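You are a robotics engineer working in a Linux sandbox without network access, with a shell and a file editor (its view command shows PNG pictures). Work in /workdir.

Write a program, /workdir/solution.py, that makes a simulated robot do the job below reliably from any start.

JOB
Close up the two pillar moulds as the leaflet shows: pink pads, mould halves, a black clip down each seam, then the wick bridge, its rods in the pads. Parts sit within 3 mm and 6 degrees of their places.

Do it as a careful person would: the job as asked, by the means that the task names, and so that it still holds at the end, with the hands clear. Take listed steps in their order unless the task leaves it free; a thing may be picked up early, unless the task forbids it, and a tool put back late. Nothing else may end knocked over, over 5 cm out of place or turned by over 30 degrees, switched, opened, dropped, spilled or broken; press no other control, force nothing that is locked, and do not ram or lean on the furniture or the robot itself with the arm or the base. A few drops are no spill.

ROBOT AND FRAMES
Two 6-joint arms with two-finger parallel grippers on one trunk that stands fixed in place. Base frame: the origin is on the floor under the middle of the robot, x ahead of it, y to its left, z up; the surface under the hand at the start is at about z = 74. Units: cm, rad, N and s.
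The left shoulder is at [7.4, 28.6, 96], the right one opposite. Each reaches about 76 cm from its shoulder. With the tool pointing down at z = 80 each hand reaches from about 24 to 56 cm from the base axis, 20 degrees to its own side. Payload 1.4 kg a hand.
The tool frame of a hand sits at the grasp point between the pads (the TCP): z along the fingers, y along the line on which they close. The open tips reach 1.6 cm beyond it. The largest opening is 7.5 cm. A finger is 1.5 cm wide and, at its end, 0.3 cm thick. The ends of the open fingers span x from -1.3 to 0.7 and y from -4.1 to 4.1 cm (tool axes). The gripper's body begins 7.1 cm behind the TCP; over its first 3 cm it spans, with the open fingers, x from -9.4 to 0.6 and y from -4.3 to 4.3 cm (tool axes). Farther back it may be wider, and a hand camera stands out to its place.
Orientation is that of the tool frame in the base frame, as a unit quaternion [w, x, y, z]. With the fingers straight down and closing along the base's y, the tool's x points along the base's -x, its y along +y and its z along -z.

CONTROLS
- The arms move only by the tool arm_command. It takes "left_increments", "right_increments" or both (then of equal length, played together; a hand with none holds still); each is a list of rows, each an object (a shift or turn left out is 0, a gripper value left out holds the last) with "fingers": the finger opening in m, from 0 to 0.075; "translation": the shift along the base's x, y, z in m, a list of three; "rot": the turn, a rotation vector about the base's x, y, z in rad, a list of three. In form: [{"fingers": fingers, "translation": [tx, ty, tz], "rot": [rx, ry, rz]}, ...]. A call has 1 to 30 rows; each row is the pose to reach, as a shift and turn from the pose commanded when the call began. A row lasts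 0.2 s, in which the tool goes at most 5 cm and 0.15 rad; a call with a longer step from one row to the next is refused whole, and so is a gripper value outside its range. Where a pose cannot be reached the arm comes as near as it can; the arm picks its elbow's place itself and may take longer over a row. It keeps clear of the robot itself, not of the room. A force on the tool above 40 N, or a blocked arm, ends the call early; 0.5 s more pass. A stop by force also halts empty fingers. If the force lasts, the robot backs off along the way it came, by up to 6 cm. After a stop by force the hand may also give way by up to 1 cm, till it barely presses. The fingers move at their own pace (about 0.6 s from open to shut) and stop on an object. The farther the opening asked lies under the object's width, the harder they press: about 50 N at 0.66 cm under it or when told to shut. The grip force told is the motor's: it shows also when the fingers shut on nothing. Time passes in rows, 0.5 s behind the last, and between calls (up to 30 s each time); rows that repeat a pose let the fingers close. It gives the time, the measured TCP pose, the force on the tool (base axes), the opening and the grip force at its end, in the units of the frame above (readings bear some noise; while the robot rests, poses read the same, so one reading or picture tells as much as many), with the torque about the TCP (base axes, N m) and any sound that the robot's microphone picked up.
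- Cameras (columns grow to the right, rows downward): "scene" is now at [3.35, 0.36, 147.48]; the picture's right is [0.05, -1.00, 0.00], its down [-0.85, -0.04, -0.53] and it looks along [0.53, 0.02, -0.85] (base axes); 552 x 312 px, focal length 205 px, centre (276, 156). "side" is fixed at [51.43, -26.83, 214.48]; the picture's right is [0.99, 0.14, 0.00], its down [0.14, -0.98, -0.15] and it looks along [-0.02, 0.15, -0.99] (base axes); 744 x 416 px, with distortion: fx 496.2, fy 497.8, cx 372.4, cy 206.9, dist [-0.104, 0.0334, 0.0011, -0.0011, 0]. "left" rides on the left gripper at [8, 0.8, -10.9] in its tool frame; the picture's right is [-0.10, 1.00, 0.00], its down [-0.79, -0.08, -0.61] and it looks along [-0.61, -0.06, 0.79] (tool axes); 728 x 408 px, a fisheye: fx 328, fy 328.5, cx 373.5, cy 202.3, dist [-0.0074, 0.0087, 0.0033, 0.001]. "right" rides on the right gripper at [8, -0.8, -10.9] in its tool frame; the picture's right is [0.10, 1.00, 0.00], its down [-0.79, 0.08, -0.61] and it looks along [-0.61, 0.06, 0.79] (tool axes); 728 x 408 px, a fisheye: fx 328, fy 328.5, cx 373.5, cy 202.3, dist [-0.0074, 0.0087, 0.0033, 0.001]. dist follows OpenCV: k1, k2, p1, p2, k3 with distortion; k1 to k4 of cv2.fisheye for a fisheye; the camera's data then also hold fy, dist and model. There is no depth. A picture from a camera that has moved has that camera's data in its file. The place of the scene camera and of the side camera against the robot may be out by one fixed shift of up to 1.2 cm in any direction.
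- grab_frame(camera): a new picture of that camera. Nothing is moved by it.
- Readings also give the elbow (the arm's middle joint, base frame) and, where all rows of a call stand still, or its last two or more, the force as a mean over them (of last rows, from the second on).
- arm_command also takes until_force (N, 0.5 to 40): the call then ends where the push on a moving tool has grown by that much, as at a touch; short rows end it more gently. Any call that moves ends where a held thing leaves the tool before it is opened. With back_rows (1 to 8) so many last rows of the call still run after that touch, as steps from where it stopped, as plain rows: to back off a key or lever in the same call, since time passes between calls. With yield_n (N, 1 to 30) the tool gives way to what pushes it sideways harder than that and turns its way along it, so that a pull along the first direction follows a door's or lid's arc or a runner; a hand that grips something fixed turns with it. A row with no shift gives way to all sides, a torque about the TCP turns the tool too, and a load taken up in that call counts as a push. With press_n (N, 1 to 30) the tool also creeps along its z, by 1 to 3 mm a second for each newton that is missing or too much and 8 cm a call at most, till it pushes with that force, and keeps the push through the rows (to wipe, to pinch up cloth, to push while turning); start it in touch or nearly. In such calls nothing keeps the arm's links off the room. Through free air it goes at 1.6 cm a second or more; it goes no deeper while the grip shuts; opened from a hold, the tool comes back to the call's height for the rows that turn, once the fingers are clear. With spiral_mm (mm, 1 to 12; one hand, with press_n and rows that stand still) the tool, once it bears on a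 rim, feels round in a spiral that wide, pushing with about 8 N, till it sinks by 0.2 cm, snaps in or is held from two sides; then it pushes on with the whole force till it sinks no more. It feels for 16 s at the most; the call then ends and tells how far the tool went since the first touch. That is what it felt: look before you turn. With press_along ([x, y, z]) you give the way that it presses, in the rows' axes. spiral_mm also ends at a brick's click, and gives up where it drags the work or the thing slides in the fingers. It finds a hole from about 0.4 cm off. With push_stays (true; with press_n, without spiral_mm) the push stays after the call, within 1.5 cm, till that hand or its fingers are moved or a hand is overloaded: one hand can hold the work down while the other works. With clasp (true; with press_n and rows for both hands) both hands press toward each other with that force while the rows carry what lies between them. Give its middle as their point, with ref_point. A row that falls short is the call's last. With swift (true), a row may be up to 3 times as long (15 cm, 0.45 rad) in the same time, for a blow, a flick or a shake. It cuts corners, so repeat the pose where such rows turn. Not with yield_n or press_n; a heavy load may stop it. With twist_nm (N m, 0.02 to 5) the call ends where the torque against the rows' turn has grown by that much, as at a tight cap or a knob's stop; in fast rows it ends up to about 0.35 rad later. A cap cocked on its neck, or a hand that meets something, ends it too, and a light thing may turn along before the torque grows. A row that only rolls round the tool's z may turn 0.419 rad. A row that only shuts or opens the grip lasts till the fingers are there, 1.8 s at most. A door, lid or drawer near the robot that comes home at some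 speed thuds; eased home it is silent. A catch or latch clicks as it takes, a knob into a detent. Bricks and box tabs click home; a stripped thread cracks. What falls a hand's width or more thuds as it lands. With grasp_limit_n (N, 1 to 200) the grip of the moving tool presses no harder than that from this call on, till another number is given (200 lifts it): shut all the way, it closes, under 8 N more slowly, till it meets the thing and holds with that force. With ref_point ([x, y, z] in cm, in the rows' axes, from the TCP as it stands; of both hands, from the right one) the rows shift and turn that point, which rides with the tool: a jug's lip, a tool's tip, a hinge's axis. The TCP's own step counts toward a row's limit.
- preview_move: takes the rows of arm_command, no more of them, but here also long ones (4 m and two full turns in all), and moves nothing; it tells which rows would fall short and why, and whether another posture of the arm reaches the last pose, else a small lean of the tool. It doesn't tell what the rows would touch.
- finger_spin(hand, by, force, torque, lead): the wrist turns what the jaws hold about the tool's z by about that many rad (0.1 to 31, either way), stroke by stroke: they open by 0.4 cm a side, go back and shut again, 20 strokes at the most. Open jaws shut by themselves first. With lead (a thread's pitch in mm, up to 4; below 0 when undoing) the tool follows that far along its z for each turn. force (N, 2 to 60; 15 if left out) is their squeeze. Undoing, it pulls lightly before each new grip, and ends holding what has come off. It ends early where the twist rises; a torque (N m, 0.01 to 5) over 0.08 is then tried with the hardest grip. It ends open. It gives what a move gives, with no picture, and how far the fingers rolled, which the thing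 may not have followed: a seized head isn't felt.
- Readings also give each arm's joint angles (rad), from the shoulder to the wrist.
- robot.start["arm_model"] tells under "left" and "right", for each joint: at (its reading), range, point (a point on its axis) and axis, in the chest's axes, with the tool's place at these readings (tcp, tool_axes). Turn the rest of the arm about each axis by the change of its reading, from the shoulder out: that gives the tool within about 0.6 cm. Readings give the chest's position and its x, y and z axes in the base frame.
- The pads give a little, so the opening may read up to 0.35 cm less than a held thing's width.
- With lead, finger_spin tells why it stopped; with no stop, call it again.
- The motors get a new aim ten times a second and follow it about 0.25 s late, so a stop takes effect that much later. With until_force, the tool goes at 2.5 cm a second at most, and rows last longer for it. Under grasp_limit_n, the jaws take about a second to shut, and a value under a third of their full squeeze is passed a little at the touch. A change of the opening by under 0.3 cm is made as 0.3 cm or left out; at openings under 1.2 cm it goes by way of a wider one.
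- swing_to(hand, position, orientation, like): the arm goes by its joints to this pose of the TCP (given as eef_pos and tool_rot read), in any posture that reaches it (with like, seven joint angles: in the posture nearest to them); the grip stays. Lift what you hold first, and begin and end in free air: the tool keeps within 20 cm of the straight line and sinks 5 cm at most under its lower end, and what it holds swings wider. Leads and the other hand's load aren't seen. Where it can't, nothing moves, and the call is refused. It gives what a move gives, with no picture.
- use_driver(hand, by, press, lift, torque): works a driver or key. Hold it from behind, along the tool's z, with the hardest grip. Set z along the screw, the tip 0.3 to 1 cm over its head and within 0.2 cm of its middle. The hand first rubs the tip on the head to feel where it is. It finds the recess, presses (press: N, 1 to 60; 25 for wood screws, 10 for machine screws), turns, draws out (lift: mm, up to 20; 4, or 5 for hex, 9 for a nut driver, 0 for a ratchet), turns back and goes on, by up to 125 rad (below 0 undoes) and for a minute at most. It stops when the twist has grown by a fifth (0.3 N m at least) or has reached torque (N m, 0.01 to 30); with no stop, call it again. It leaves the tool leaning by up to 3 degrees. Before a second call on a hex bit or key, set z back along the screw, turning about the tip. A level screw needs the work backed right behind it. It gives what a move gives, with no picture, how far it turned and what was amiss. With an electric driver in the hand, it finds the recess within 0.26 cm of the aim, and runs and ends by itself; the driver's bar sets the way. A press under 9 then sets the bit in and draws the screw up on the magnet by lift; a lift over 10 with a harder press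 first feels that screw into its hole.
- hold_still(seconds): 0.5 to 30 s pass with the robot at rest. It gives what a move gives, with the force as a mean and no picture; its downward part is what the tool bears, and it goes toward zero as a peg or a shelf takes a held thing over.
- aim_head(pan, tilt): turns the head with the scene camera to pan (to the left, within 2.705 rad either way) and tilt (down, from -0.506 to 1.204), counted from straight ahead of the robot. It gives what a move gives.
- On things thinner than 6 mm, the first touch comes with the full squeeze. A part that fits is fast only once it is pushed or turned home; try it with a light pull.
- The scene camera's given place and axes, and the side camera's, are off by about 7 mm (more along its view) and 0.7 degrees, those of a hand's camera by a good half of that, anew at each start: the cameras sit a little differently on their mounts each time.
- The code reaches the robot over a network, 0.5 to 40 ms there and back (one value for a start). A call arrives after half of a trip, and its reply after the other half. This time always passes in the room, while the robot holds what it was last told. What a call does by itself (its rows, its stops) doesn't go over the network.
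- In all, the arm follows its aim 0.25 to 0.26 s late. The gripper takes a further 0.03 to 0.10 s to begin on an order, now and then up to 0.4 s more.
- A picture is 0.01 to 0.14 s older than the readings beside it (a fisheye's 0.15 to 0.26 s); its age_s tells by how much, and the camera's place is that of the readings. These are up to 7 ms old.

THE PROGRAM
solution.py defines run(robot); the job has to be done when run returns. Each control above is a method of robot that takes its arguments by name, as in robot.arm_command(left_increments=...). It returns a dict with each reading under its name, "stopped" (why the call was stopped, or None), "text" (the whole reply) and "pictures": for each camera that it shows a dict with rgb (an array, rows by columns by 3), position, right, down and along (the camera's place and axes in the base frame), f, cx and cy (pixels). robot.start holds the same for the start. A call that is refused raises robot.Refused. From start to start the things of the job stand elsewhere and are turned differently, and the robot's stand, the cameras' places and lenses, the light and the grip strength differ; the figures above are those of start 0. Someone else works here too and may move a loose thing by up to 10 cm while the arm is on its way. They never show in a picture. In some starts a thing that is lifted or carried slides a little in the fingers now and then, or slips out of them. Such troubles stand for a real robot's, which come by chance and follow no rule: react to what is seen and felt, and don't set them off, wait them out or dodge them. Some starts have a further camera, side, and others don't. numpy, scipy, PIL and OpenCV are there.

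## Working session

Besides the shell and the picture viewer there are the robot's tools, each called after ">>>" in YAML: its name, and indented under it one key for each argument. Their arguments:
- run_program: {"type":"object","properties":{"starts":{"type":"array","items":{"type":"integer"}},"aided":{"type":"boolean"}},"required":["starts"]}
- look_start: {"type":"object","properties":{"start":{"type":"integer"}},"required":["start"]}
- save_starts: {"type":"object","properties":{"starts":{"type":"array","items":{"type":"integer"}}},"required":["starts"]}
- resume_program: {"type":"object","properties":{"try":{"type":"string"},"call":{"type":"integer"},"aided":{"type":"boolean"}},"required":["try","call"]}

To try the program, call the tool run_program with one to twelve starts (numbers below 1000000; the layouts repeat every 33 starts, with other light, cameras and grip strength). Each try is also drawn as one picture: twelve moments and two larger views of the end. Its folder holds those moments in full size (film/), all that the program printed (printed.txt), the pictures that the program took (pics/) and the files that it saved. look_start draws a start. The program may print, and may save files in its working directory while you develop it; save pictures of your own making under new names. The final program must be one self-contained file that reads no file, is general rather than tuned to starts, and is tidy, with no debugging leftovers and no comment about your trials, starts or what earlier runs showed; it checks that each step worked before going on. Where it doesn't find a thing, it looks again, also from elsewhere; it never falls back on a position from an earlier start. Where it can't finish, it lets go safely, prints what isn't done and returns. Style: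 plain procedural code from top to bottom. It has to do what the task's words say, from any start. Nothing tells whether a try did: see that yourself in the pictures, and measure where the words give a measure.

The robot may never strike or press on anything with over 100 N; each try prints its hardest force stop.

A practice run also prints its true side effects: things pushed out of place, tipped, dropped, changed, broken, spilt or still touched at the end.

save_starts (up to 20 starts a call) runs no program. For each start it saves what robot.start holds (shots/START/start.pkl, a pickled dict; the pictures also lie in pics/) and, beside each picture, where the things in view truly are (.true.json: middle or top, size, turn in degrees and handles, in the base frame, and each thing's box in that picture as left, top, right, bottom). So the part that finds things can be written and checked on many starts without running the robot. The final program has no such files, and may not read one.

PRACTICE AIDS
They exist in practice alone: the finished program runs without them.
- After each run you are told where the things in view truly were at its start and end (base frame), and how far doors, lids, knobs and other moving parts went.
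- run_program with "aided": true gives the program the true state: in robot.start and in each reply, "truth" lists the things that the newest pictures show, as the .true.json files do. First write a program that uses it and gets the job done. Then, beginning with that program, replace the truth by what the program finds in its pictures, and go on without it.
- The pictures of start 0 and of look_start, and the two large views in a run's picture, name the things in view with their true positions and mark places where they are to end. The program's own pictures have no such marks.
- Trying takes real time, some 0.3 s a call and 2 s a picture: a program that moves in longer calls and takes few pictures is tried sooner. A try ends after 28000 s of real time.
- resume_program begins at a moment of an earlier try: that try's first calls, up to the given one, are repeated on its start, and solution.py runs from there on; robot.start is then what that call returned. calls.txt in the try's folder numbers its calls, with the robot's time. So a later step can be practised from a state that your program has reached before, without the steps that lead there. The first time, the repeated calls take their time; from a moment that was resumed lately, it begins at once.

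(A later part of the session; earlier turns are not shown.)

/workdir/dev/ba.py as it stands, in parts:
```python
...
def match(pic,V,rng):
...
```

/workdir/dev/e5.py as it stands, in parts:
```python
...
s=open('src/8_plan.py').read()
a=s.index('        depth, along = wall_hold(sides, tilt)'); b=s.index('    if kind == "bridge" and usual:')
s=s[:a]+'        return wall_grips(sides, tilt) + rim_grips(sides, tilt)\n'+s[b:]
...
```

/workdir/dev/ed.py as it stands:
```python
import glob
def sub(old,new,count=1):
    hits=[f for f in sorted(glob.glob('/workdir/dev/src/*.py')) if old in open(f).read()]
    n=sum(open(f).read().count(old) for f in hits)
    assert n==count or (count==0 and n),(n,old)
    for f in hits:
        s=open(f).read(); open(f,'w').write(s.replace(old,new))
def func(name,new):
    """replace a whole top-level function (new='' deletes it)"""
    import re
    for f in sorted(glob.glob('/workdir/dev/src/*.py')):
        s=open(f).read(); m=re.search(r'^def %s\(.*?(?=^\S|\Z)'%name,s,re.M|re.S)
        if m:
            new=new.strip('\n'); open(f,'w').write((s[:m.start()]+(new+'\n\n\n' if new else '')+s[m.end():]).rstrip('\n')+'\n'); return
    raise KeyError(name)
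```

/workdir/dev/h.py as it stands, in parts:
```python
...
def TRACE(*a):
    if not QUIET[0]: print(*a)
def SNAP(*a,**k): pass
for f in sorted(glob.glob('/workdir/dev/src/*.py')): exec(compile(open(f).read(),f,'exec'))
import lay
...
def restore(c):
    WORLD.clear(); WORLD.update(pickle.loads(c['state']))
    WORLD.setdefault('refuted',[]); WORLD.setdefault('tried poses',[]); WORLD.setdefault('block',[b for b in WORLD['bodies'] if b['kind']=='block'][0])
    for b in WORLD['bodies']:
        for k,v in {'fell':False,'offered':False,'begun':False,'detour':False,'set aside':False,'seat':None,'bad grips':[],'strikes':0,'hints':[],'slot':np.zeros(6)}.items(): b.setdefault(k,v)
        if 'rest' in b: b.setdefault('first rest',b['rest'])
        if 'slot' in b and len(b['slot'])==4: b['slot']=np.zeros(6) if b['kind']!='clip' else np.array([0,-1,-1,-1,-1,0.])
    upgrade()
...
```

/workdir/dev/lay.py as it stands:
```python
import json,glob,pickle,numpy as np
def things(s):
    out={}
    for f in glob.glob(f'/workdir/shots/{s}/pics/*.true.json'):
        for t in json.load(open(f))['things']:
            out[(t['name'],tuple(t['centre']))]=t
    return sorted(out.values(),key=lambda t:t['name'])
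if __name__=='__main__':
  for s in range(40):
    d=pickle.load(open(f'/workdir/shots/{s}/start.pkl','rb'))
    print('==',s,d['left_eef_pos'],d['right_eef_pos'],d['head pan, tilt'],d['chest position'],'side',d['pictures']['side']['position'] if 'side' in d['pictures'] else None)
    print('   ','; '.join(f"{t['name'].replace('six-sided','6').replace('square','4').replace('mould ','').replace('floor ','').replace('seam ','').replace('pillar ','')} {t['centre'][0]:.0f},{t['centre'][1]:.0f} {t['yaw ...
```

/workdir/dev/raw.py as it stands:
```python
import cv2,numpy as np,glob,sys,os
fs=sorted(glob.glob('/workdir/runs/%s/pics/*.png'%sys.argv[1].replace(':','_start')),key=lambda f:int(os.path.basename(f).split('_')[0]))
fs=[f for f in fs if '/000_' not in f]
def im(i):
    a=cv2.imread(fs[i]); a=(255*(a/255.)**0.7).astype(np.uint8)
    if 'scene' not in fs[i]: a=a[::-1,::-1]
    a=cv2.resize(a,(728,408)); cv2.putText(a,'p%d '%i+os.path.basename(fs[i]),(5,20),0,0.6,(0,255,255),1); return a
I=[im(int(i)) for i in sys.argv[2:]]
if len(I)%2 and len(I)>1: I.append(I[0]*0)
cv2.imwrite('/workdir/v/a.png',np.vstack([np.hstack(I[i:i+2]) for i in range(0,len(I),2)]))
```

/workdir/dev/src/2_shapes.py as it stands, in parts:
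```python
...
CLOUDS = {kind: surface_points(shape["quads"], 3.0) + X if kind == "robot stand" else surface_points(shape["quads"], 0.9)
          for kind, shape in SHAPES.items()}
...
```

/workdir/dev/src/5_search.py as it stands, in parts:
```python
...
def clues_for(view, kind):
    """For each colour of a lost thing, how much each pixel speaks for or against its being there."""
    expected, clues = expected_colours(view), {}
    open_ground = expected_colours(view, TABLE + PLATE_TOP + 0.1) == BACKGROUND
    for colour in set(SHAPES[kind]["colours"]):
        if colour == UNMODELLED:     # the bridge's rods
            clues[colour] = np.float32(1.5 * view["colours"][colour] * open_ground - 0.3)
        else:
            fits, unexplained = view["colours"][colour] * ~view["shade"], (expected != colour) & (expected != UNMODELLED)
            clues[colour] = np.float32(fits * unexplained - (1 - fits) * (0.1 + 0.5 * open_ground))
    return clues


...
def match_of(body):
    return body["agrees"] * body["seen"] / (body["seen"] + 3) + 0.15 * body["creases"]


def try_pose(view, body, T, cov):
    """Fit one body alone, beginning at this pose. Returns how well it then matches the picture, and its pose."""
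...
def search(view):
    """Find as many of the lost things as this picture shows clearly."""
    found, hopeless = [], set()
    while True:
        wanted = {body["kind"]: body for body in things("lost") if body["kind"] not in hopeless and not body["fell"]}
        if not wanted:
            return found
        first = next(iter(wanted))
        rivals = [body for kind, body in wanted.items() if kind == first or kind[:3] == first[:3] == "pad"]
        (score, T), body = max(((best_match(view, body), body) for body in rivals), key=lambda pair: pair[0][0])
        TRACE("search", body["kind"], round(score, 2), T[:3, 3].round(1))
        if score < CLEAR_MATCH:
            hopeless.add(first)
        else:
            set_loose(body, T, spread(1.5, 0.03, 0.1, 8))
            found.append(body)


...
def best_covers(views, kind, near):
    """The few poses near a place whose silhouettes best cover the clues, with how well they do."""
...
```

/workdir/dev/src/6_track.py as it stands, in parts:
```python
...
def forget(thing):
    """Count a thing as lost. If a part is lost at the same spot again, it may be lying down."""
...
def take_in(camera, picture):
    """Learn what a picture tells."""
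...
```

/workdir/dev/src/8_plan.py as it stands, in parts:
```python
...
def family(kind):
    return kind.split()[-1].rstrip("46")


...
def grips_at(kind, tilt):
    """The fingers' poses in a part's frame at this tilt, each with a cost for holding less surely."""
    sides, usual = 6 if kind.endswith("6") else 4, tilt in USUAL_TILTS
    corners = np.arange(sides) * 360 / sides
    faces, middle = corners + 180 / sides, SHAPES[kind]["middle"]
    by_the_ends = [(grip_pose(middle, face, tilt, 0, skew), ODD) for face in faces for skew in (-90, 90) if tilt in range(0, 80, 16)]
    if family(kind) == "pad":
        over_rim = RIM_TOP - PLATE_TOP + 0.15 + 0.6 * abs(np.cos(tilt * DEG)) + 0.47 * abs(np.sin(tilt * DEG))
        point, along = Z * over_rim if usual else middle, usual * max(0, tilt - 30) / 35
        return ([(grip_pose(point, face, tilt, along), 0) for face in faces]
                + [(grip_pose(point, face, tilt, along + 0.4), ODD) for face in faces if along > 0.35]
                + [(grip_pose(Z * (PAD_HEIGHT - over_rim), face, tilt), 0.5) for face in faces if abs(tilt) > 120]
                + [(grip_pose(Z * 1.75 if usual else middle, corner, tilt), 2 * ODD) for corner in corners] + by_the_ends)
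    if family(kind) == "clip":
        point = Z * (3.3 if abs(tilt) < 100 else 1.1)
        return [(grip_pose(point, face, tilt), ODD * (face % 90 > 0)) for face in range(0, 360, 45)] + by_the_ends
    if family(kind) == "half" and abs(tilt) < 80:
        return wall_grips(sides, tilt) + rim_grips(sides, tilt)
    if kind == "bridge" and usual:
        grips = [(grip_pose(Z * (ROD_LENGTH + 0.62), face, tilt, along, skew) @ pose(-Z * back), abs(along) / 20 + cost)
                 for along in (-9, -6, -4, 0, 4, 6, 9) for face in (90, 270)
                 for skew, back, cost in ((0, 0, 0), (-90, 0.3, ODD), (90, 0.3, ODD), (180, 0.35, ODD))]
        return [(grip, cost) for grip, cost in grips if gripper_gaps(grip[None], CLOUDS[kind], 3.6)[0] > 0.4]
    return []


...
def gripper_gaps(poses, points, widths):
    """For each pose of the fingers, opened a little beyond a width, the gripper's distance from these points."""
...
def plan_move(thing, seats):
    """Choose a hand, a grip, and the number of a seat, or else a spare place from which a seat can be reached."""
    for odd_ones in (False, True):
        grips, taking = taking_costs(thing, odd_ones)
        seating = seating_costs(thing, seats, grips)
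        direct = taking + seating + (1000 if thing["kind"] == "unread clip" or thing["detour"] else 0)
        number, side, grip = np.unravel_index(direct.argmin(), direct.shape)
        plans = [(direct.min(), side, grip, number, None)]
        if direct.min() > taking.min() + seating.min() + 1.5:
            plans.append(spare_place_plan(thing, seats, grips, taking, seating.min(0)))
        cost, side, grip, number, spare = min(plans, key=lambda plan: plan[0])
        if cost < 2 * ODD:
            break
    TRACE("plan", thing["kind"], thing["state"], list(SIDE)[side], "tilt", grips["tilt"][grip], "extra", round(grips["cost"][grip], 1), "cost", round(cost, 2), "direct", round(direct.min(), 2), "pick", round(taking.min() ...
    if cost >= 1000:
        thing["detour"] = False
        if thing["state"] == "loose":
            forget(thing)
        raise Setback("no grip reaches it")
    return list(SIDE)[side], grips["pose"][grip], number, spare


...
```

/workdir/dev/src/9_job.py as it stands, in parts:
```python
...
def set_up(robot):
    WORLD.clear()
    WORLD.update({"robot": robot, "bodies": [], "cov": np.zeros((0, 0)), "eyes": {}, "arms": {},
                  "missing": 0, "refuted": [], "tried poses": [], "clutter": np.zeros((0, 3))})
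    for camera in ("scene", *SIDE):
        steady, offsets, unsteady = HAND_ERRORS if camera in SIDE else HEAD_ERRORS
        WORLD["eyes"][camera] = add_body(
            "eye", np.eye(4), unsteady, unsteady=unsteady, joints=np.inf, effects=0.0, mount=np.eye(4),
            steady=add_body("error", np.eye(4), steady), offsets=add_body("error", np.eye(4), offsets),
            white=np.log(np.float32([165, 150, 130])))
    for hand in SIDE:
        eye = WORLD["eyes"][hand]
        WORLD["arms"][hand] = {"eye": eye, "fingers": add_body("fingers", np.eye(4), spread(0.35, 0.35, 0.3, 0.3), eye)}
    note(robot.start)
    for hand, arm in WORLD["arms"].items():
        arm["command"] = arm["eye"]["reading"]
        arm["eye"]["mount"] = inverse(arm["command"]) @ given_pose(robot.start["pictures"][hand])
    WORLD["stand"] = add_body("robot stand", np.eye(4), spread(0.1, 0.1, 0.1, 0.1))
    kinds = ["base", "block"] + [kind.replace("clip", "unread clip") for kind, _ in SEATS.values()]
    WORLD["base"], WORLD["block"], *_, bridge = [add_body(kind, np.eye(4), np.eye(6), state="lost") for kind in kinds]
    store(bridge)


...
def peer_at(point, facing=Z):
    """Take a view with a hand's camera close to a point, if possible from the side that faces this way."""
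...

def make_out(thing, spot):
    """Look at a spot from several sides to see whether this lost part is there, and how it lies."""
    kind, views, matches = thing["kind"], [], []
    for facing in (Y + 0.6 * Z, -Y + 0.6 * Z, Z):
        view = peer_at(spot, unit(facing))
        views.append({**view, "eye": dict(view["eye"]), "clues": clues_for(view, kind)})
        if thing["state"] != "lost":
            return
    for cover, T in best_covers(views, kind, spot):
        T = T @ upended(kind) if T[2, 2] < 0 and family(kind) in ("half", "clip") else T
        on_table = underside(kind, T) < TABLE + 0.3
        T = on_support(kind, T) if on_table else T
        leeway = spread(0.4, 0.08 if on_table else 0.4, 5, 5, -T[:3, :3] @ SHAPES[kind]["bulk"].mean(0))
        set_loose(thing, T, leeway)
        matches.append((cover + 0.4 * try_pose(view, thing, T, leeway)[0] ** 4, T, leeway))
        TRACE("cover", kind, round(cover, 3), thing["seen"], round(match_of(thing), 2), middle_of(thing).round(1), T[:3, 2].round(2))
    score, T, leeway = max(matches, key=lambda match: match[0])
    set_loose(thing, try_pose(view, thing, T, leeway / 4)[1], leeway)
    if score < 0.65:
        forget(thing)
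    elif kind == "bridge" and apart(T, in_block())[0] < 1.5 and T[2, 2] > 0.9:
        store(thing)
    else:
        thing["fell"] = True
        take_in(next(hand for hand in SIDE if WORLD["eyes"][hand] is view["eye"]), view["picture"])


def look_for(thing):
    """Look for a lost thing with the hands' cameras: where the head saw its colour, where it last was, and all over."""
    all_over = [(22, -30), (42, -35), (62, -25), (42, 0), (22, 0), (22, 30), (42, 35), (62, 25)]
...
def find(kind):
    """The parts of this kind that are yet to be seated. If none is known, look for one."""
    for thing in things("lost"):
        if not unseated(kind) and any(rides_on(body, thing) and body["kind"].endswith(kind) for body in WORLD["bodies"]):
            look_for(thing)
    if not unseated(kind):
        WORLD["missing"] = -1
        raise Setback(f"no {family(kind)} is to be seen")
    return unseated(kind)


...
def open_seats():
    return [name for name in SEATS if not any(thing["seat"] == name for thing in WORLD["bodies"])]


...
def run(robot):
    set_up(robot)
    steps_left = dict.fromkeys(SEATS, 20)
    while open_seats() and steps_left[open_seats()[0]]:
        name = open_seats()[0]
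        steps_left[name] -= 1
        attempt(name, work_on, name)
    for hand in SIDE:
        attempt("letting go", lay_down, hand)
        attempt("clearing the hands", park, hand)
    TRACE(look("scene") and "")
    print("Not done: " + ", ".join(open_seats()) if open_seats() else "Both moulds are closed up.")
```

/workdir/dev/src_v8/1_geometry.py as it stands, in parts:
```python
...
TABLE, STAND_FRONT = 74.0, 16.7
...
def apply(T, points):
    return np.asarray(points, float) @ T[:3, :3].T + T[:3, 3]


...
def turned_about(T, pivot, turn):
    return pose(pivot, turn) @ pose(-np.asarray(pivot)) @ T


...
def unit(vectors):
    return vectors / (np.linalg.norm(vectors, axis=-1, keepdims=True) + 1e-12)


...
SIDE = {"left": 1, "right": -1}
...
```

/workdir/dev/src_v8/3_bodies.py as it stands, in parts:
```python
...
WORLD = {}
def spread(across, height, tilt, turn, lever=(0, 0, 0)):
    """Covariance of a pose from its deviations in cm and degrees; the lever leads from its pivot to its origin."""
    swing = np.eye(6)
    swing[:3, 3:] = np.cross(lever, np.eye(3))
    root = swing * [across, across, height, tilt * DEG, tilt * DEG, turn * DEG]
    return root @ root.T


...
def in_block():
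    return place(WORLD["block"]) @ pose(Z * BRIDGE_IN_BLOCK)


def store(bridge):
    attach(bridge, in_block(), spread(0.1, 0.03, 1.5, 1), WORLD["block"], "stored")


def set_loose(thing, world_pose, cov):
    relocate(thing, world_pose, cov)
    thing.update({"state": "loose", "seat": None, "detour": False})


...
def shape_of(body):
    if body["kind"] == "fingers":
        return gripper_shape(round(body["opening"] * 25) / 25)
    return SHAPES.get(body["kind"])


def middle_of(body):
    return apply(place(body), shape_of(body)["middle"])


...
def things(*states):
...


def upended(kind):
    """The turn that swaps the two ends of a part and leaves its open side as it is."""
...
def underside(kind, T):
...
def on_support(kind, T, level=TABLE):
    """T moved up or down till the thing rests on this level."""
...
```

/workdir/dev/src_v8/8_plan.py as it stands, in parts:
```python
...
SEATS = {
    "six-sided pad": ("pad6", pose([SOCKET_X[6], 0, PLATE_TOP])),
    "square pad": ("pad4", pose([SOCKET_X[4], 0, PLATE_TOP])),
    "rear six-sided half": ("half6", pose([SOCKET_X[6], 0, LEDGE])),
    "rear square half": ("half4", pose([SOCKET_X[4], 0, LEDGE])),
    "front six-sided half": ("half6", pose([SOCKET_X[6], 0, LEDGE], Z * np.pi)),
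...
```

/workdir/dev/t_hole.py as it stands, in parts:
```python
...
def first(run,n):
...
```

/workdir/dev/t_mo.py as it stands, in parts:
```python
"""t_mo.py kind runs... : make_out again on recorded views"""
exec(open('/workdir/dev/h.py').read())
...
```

```bash
cd /workdir/dev; export OMP_NUM_THREADS=1; python - <<'E'
from ed import *
sub('''np.float32(1.5 * view["colours"][colour] * open_ground - 0.3)''','''np.float32((1.6 * view["colours"][colour] - 0.6) * open_ground)''')
E
python t_mo.py bridge 018:19 018:10 016:14 > /tmp/a1.txt 2>&1 & python t_mo.py bridge 016:22 018:24 018:3 > /tmp/a2.txt 2>&1; wait; cat /tmp/a1.txt /tmp/a2.txt; python raw.py 018:24 156 157; cp ../v/a.png ../v/b.png; python raw.py 016:22 197 198; cp ../v/a.png ../v/c.png;  python raw.py 016:14 173 174; python -c "
import cv2,numpy as np
cv2.imwrite('/workdir/v/a.png',cv2.resize(np.vstack([cv2.imread('/workdir/v/%s.png'%n) for n in 'bca']),None,fx=.7,fy=.7,interpolation=cv2.INTER_AREA))"
```

```text
018:19 217 loose err [-1.31  0.63 -0.03] tilt 92 92 old err 1.4 match 1.05 19s
018:19 260 loose err [-0.41  0.37 -0.09] tilt 90 89 old err 0.5 match 1.05 21s
018:19 270 loose err [-0.4   0.47 -0.05] tilt 90 89 old err 5.4 match 1.01 21s
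018:10 221 loose err [-1.11  0.28  0.13] tilt 180 179 old err 1.6 match 0.85 18s
018:10 231 loose err [-0.96  0.29  0.08] tilt 180 179 old err 1.1 match 1.02 15s
016:14 175 loose err [-0.32 -0.98  0.21] tilt 3 16 old err 0.4 match 0.83 13s
016:22 199 loose err [0.04 0.38 0.07] tilt 2 16 old err 0.5 match 0.94 22s
016:22 208 loose err [ 0.26 -0.76  0.13] tilt 90 91 old err 0.9 match 0.93 21s
018:24 158 loose err [ 0.68  1.28 -0.47] tilt 3 13 old err 0.8 match 0.97 21s
018:3 202 loose err [ 0.34  0.54 -0.01] tilt 90 90 old err 0.7 match 0.90 17s
```

View /workdir/v/a.png

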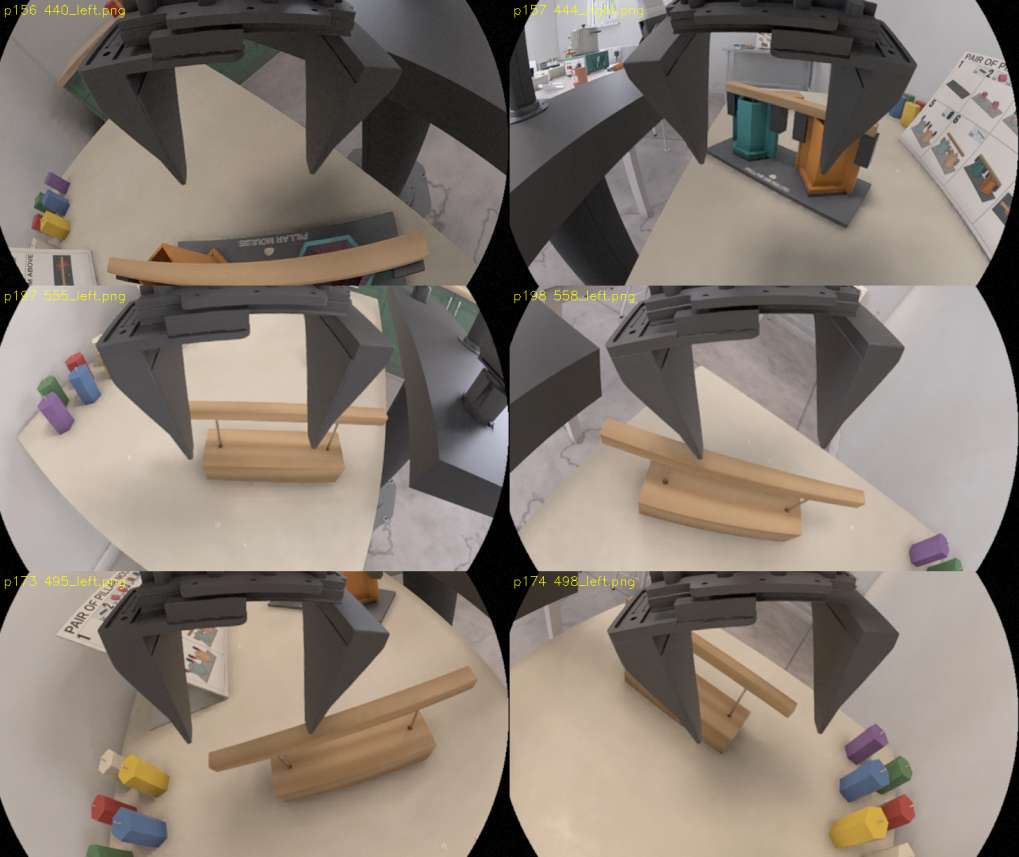

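```bash
cd /workdir/dev; export OMP_NUM_THREADS=1; python - <<'E'
from ed import *
func('make_out','''def make_out(thing, spot):
    """Look at a spot from several sides to see whether this lost part is there, and how it lies."""
    kind, bulk, views, matches = thing["kind"], shape_of(thing)["bulk"].mean(0), [], []
    for facing in (Y + 0.6 * Z, -Y + 0.6 * Z, Z):
        view = peer_at(spot, unit(facing))
        views.append({**view, "eye": dict(view["eye"]), "clues": clues_for(view, kind)})
        if thing["state"] != "lost":
            return
    for cover, T in best_covers(views, kind, spot):
        if family(kind) in ("half", "clip") and T[2, 2] < 0:
            T = T @ upended(kind)
        if kind == "bridge" and T[2, 2] > 0.85:     # rods that hang down are mostly hidden
            T = T @ turned_about(np.eye(4), bulk, -X * np.arctan2(T[2, 1], T[2, 2]))
        on_table = underside(kind, T) < TABLE + 0.3
        T = on_support(kind, T) if on_table else T
        leeway = spread(0.4, 0.08 if on_table else 0.4, 5, 5, -T[:3, :3] @ bulk)
        set_loose(thing, T, leeway)
        matches.append((cover + 0.4 * try_pose(view, thing, T, leeway)[0] ** 4, T, leeway))
        TRACE("cover", kind, round(cover, 3), thing["seen"], round(match_of(thing), 2), middle_of(thing).round(1), T[:3, 2].round(2))
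    score, T, leeway = max(matches, key=lambda match: match[0])
    set_loose(thing, try_pose(view, thing, T, leeway / 4)[1], leeway)
    if score < 0.65:
        forget(thing)
    elif kind == "bridge" and np.linalg.norm(apply(T, bulk) - apply(in_block(), bulk)) < 1.5:
        store(thing)
    else:
        thing["fell"] = True
        take_in(next(hand for hand in SIDE if WORLD["eyes"][hand] is view["eye"]), view["picture"])
''')
sub('''        return [(grip, cost) for grip, cost in grips if gripper_gaps(grip[None], CLOUDS[kind], 3.6)[0] > 0.4]''',
'''        return [(grip, cost) for grip, cost in grips
                if gripper_gaps(grip[None], CLOUDS[kind], 3.6)[0] > (0.4 if grip[2, 2] > -0.1 else 1.0)]''')
E
python t_mo.py bridge 016:14 016:22 018:24 > /tmp/a1.txt 2>&1 & python t_mo.py "unread clip" 018:11 018:17 018:34 > /tmp/a2.txt 2>&1; wait; cat /tmp/a1.txt /tmp/a2.txt;  python mfall.py clip 180 0 1 3 7 13 17 > /tmp/a1.txt 2>&1 & python mfall.py clip 90 0 4 6 8 12 > /tmp/a2.txt 2>&1; wait; cat /tmp/a1.txt /tmp/a2.txt
```

```text
016:14 175 stored err [-0.29 -0.04  0.08] tilt 3 0 old err 0.4 match 0.98 14s
016:22 199 stored err [ 0.34 -0.41  0.07] tilt 2 0 old err 0.5 match 1.06 12s
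016:22 208 loose err [ 0.26 -0.76  0.13] tilt 90 91 old err 0.9 match 0.93 13s
018:24 158 loose err [ 0.18  0.62 -0.58] tilt 3 3 old err 0.8 match 1.05 13s
018:11 21 lost err [-0.12  0.16 -0.18] tilt 0 80 old err 0.9 match 0.17 8s
018:11 25 lost err [-1.55 24.24  4.3 ] tilt 0 59 old err 25.4 match 0.34 7s
018:17 131 loose err [-0.29 -1.26  0.1 ] tilt 90 91 old err 1.3 match 0.94 8s
018:17 153 loose err [-0.35 -1.05  0.05] tilt 180 1 old err 1.2 match 0.99 8s
018:17 176 loose err [-0.37 -1.24  0.02] tilt 180 0 old err 1.3 match 0.93 8s
018:34 132 loose err [ 1.14 -0.27  0.14] tilt 90 91 old err 1.2 match 0.96 8s
018:34 164 lost err [-19.9    9.83   2.83] tilt 180 88 old err 16.2 match 0.20 9s
018:34 168 lost err [24.15  3.95  6.55] tilt 180 66 old err 26.3 match 0.19 8s
Still running in the background as job /tmp/bash_jobs.1000/09e7d945f9dd (pid 11527).
```

```bash
tail -9 /tmp/bash_jobs.1000/09e7d945f9dd/stdout; cd /workdir/dev; export OMP_NUM_THREADS=1; python - <<'E'
from ed import *
sub('''        return [(grip, cost) for grip, cost in grips
                if gripper_gaps(grip[None], CLOUDS[kind], 3.6)[0] > (0.4 if grip[2, 2] > -0.1 else 1.0)]''','''        return [(grip, cost) for grip, cost in grips if gripper_gaps(grip[None], CLOUDS[kind], 3.6)[0] > 0.4]''')
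sub('''"missing": 0, "refuted": [],''','''"missing": 0, "dead ends": 0, "refuted": [],''')
sub('''        WORLD["missing"] = -1
''','''        WORLD["missing"] = -1
        WORLD["dead ends"] += 2
''')
sub('''        thing["detour"] = False
        if thing["state"] == "loose":
            forget(thing)
''','''        WORLD["dead ends"] += 1
        thing["detour"] = False
        if thing["state"] == "loose":
            forget(thing)
''')
sub('''    steps_left = dict.fromkeys(SEATS, 20)
    while open_seats() and steps_left[open_seats()[0]]:''','''    steps_left = dict.fromkeys(SEATS, 30)
    while open_seats() and steps_left[open_seats()[0]] and WORLD["dead ends"] < 6:''')
sub('''    """Find as many of the lost things as this picture shows clearly."""
''','''    """Find as many of the lost things as this picture shows clearly. Those that fell are not expected upright at first."""
''')
sub('''        wanted = {body["kind"]: body for body in things("lost") if body["kind"] not in hopeless and not body["fell"]}
''','''        wanted = {body["kind"]: body for body in things("lost")
                  if body["kind"] not in hopeless and (WORLD["dead ends"] or not body["fell"])}
''')
E
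sed -i "s/WORLD.setdefault('refuted',\[\]);/WORLD.setdefault('refuted',[]); WORLD.setdefault('dead ends',0); WORLD.setdefault('out of bounds',np.zeros((0,3)));/" h.py; cat smoke.py; cat mall.sh
```

```text
clip 180.0 1 cpR-124(13)> cpR-44> cpR20 ok  cpu97
clip 180.0 3 cpL-124(12)> cpR-44> cpR4 ok  cpu180
clip 180.0 7 cpR-124(13)> cpR60(5)> cpR16 ok  cpu56
clip 180.0 13 cpR-124(14)> cpR60> cpR4 ok  cpu102
clip 180.0 17 cpR-172(18)> cpL-124(11)> cpL60> ok  cpu166
clip 90.0 4 cpR0*(23)> ASIDE cpR0> cpR0*(16)> cpL-44(6)> cpL36 ok  cpu173
clip 90.0 6 cpR-44(8)> ASIDE cpR0> cpL4 ok  cpu44
clip 90.0 8 cpR60(5)> cpL20 ok  cpu15
clip 90.0 12 cpR60> cpL4 ok  cpu26
exec(open('/workdir/dev/h.py').read())
QUIET[0]=True
for r in sys.argv[1:] or ['016:22']:
    for c in pics(r)[::4]: replay(c)
print('smoke ok')
cd /workdir; export OMP_NUM_THREADS=1
python dev/mock.py $(seq 0 16) > /tmp/m0.txt 2>&1 &
python dev/mock.py $(seq 17 32) > /tmp/m1.txt 2>&1; wait; cat /tmp/m0.txt /tmp/m1.txt | sed 's/no grip reaches it/NG/g' | cut -c1-330
```

```bash
cd /workdir/dev; export OMP_NUM_THREADS=1; python smoke.py; sh mall.sh > /tmp/mall.txt; grep -c "Both mou" /tmp/mall.txt; grep "!!\|{\|([0-9]" /tmp/mall.txt | cut -c1-220; cp -r src src_v9; python build.py final; grep -n "TRACE\|traceback" ../solution.py; head -40 ../solution.py
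```

```text
smoke ok
33
1 p6R56(12)> ASIDE h6R36> p6R56(8)> p6R28 p4R4 ASIDE h6R64*(6)> h6R24 h4R4 h6R8> h6R24 h4R28> h4R8 cpR0> cpR20 cpR12 cpR40 cpR0> cpR4 beL76(8)> beR20 Both mou  600s cpu18
4 p6L4 p4L24 h6L24> h6L12 h4R24> h4L24 h6L16 h4R0> h4L28 cpR44 cpR56(9)> cpL-24 cpR24 cpR52*(14)> cpL36(7) beL28 Both mou  540s cpu9
7 p6L52(5) p4R48(7)> h6R44> h6L44 h4R16 h6R24 h4R8 cpR16 cpR8 cpR0> cpR36 cpR20 beL32 Both mou  447s cpu8
8 p6L20 p4R4 h6L24 h4R64(5)> h4L4 h6L48> h6L24 h4R12 cpR36 cpR28 cpR0> cpL36 cpR8 beL8 Both mou  482s cpu6
19 p6L4 p4R16 h6L20 h4R20 h6L12 h4R20 cpR44 cpR32> cpR40 cpR0(7)> cpL16(5) cpR0> cpR20 beL32 Both mou  485s cpu10
23 p6L4 p4R4 ASIDE cpR32(7)> ASIDE h6R20> cpR40> h6L8 h4R4 h6L20 h4R8 cpR36> cpL4 cpL8 cpR0> cpL4 cpR4 beL4 Both mou  532s cpu15
25 p6L16 p4R44 h6L24 h4L56> h4L28 h6L16 h4R24> h4L24 cpL8(7)> cpL24(6) cpR52(9)> cpR20(8)> cpL24(6) cpR0(7)> cpL20(6) cpR56(6) beL36(10)> beR60(8) Both mou  601s cpu11
27 p6L20 p4L8 h6L24 h4R12 h6L32 h4R-4> h4L12 cpR36 cpR28 cpR0(7)> cpL44 cpR8 beL-12 Both mou  451s cpu6
2168 lines
"""Close up the two pillar moulds: pads, rear halves, front halves, seam clips, wick bridge.

Every part has a shape model. The edges of these models are fitted to each picture, and one
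Kalman filter keeps the poses of all parts together with the error of each hand's readings.
A part is gripped so that the arm can both pick it up and seat it, and is steered into its
seat by the hand's camera. Units are cm and rad; a pose is a 4 x 4 matrix.
"""
import functools

import cv2
import numpy as np
from scipy.linalg import block_diag
from scipy.ndimage import gaussian_filter
from scipy.optimize import minimize
from scipy.spatial.transform import Rotation

TABLE, STAND_FRONT = 74.0, 16.7
X, Y, Z = np.eye(3)
DEG = np.pi / 180


# ---------------------------------------------------------------- poses

def pose(position=(0, 0, 0), turn=(0, 0, 0)):
    """The pose with this position and rotation vector."""
    T = np.eye(4)
    T[:3, :3] = cv2.Rodrigues(np.array(turn, float))[0]
    T[:3, 3] = position
    return T


def pose_from_axes(position, x, y, z):
    """The pose with this position and, as nearly as can be, these axes."""
    left, _, right = np.linalg.svd(np.column_stack([x, y, z]))
    T = pose(position)
    T[:3, :3] = left @ right
    return T


def inverse(T):
```

```bash
cd /workdir/dev; export OMP_NUM_THREADS=1; sed -i "s#glob.glob('/workdir/dev/src/\*.py')#glob.glob('/workdir/dev/'+__import__('os').environ.get('SRC','src')+'/*.py')#" h.py; SRC=src_v8 sh mall.sh > /tmp/mall8.txt; diff <(sed 's/([0-9]*)//g; s/Both.*//' /tmp/mall8.txt) <(sed 's/([0-9]*)//g; s/Both.*//' /tmp/mall.txt) | grep "^[<>]" | sort -k2,2n -s
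```

```text
< 4 p6L4 p4L24 h6L24> h6L12 h4R24> h4L24 h6L16 h4R0> h4L28 cpR44 cpR56> cpL-24 cpR24 cpR52*> cpL48 beL28 
> 4 p6L4 p4L24 h6L24> h6L12 h4R24> h4L24 h6L16 h4R0> h4L28 cpR44 cpR56> cpL-24 cpR24 cpR52*> cpL36 beL28 
< 7 p6L52 p4R52> h6R44> h6L44 h4R16 h6R24 h4R8 cpR16 cpR8 cpR0> cpR36 cpR20 beL32 
> 7 p6L52 p4R48> h6R44> h6L44 h4R16 h6R24 h4R8 cpR16 cpR8 cpR0> cpR36 cpR20 beL32 
```

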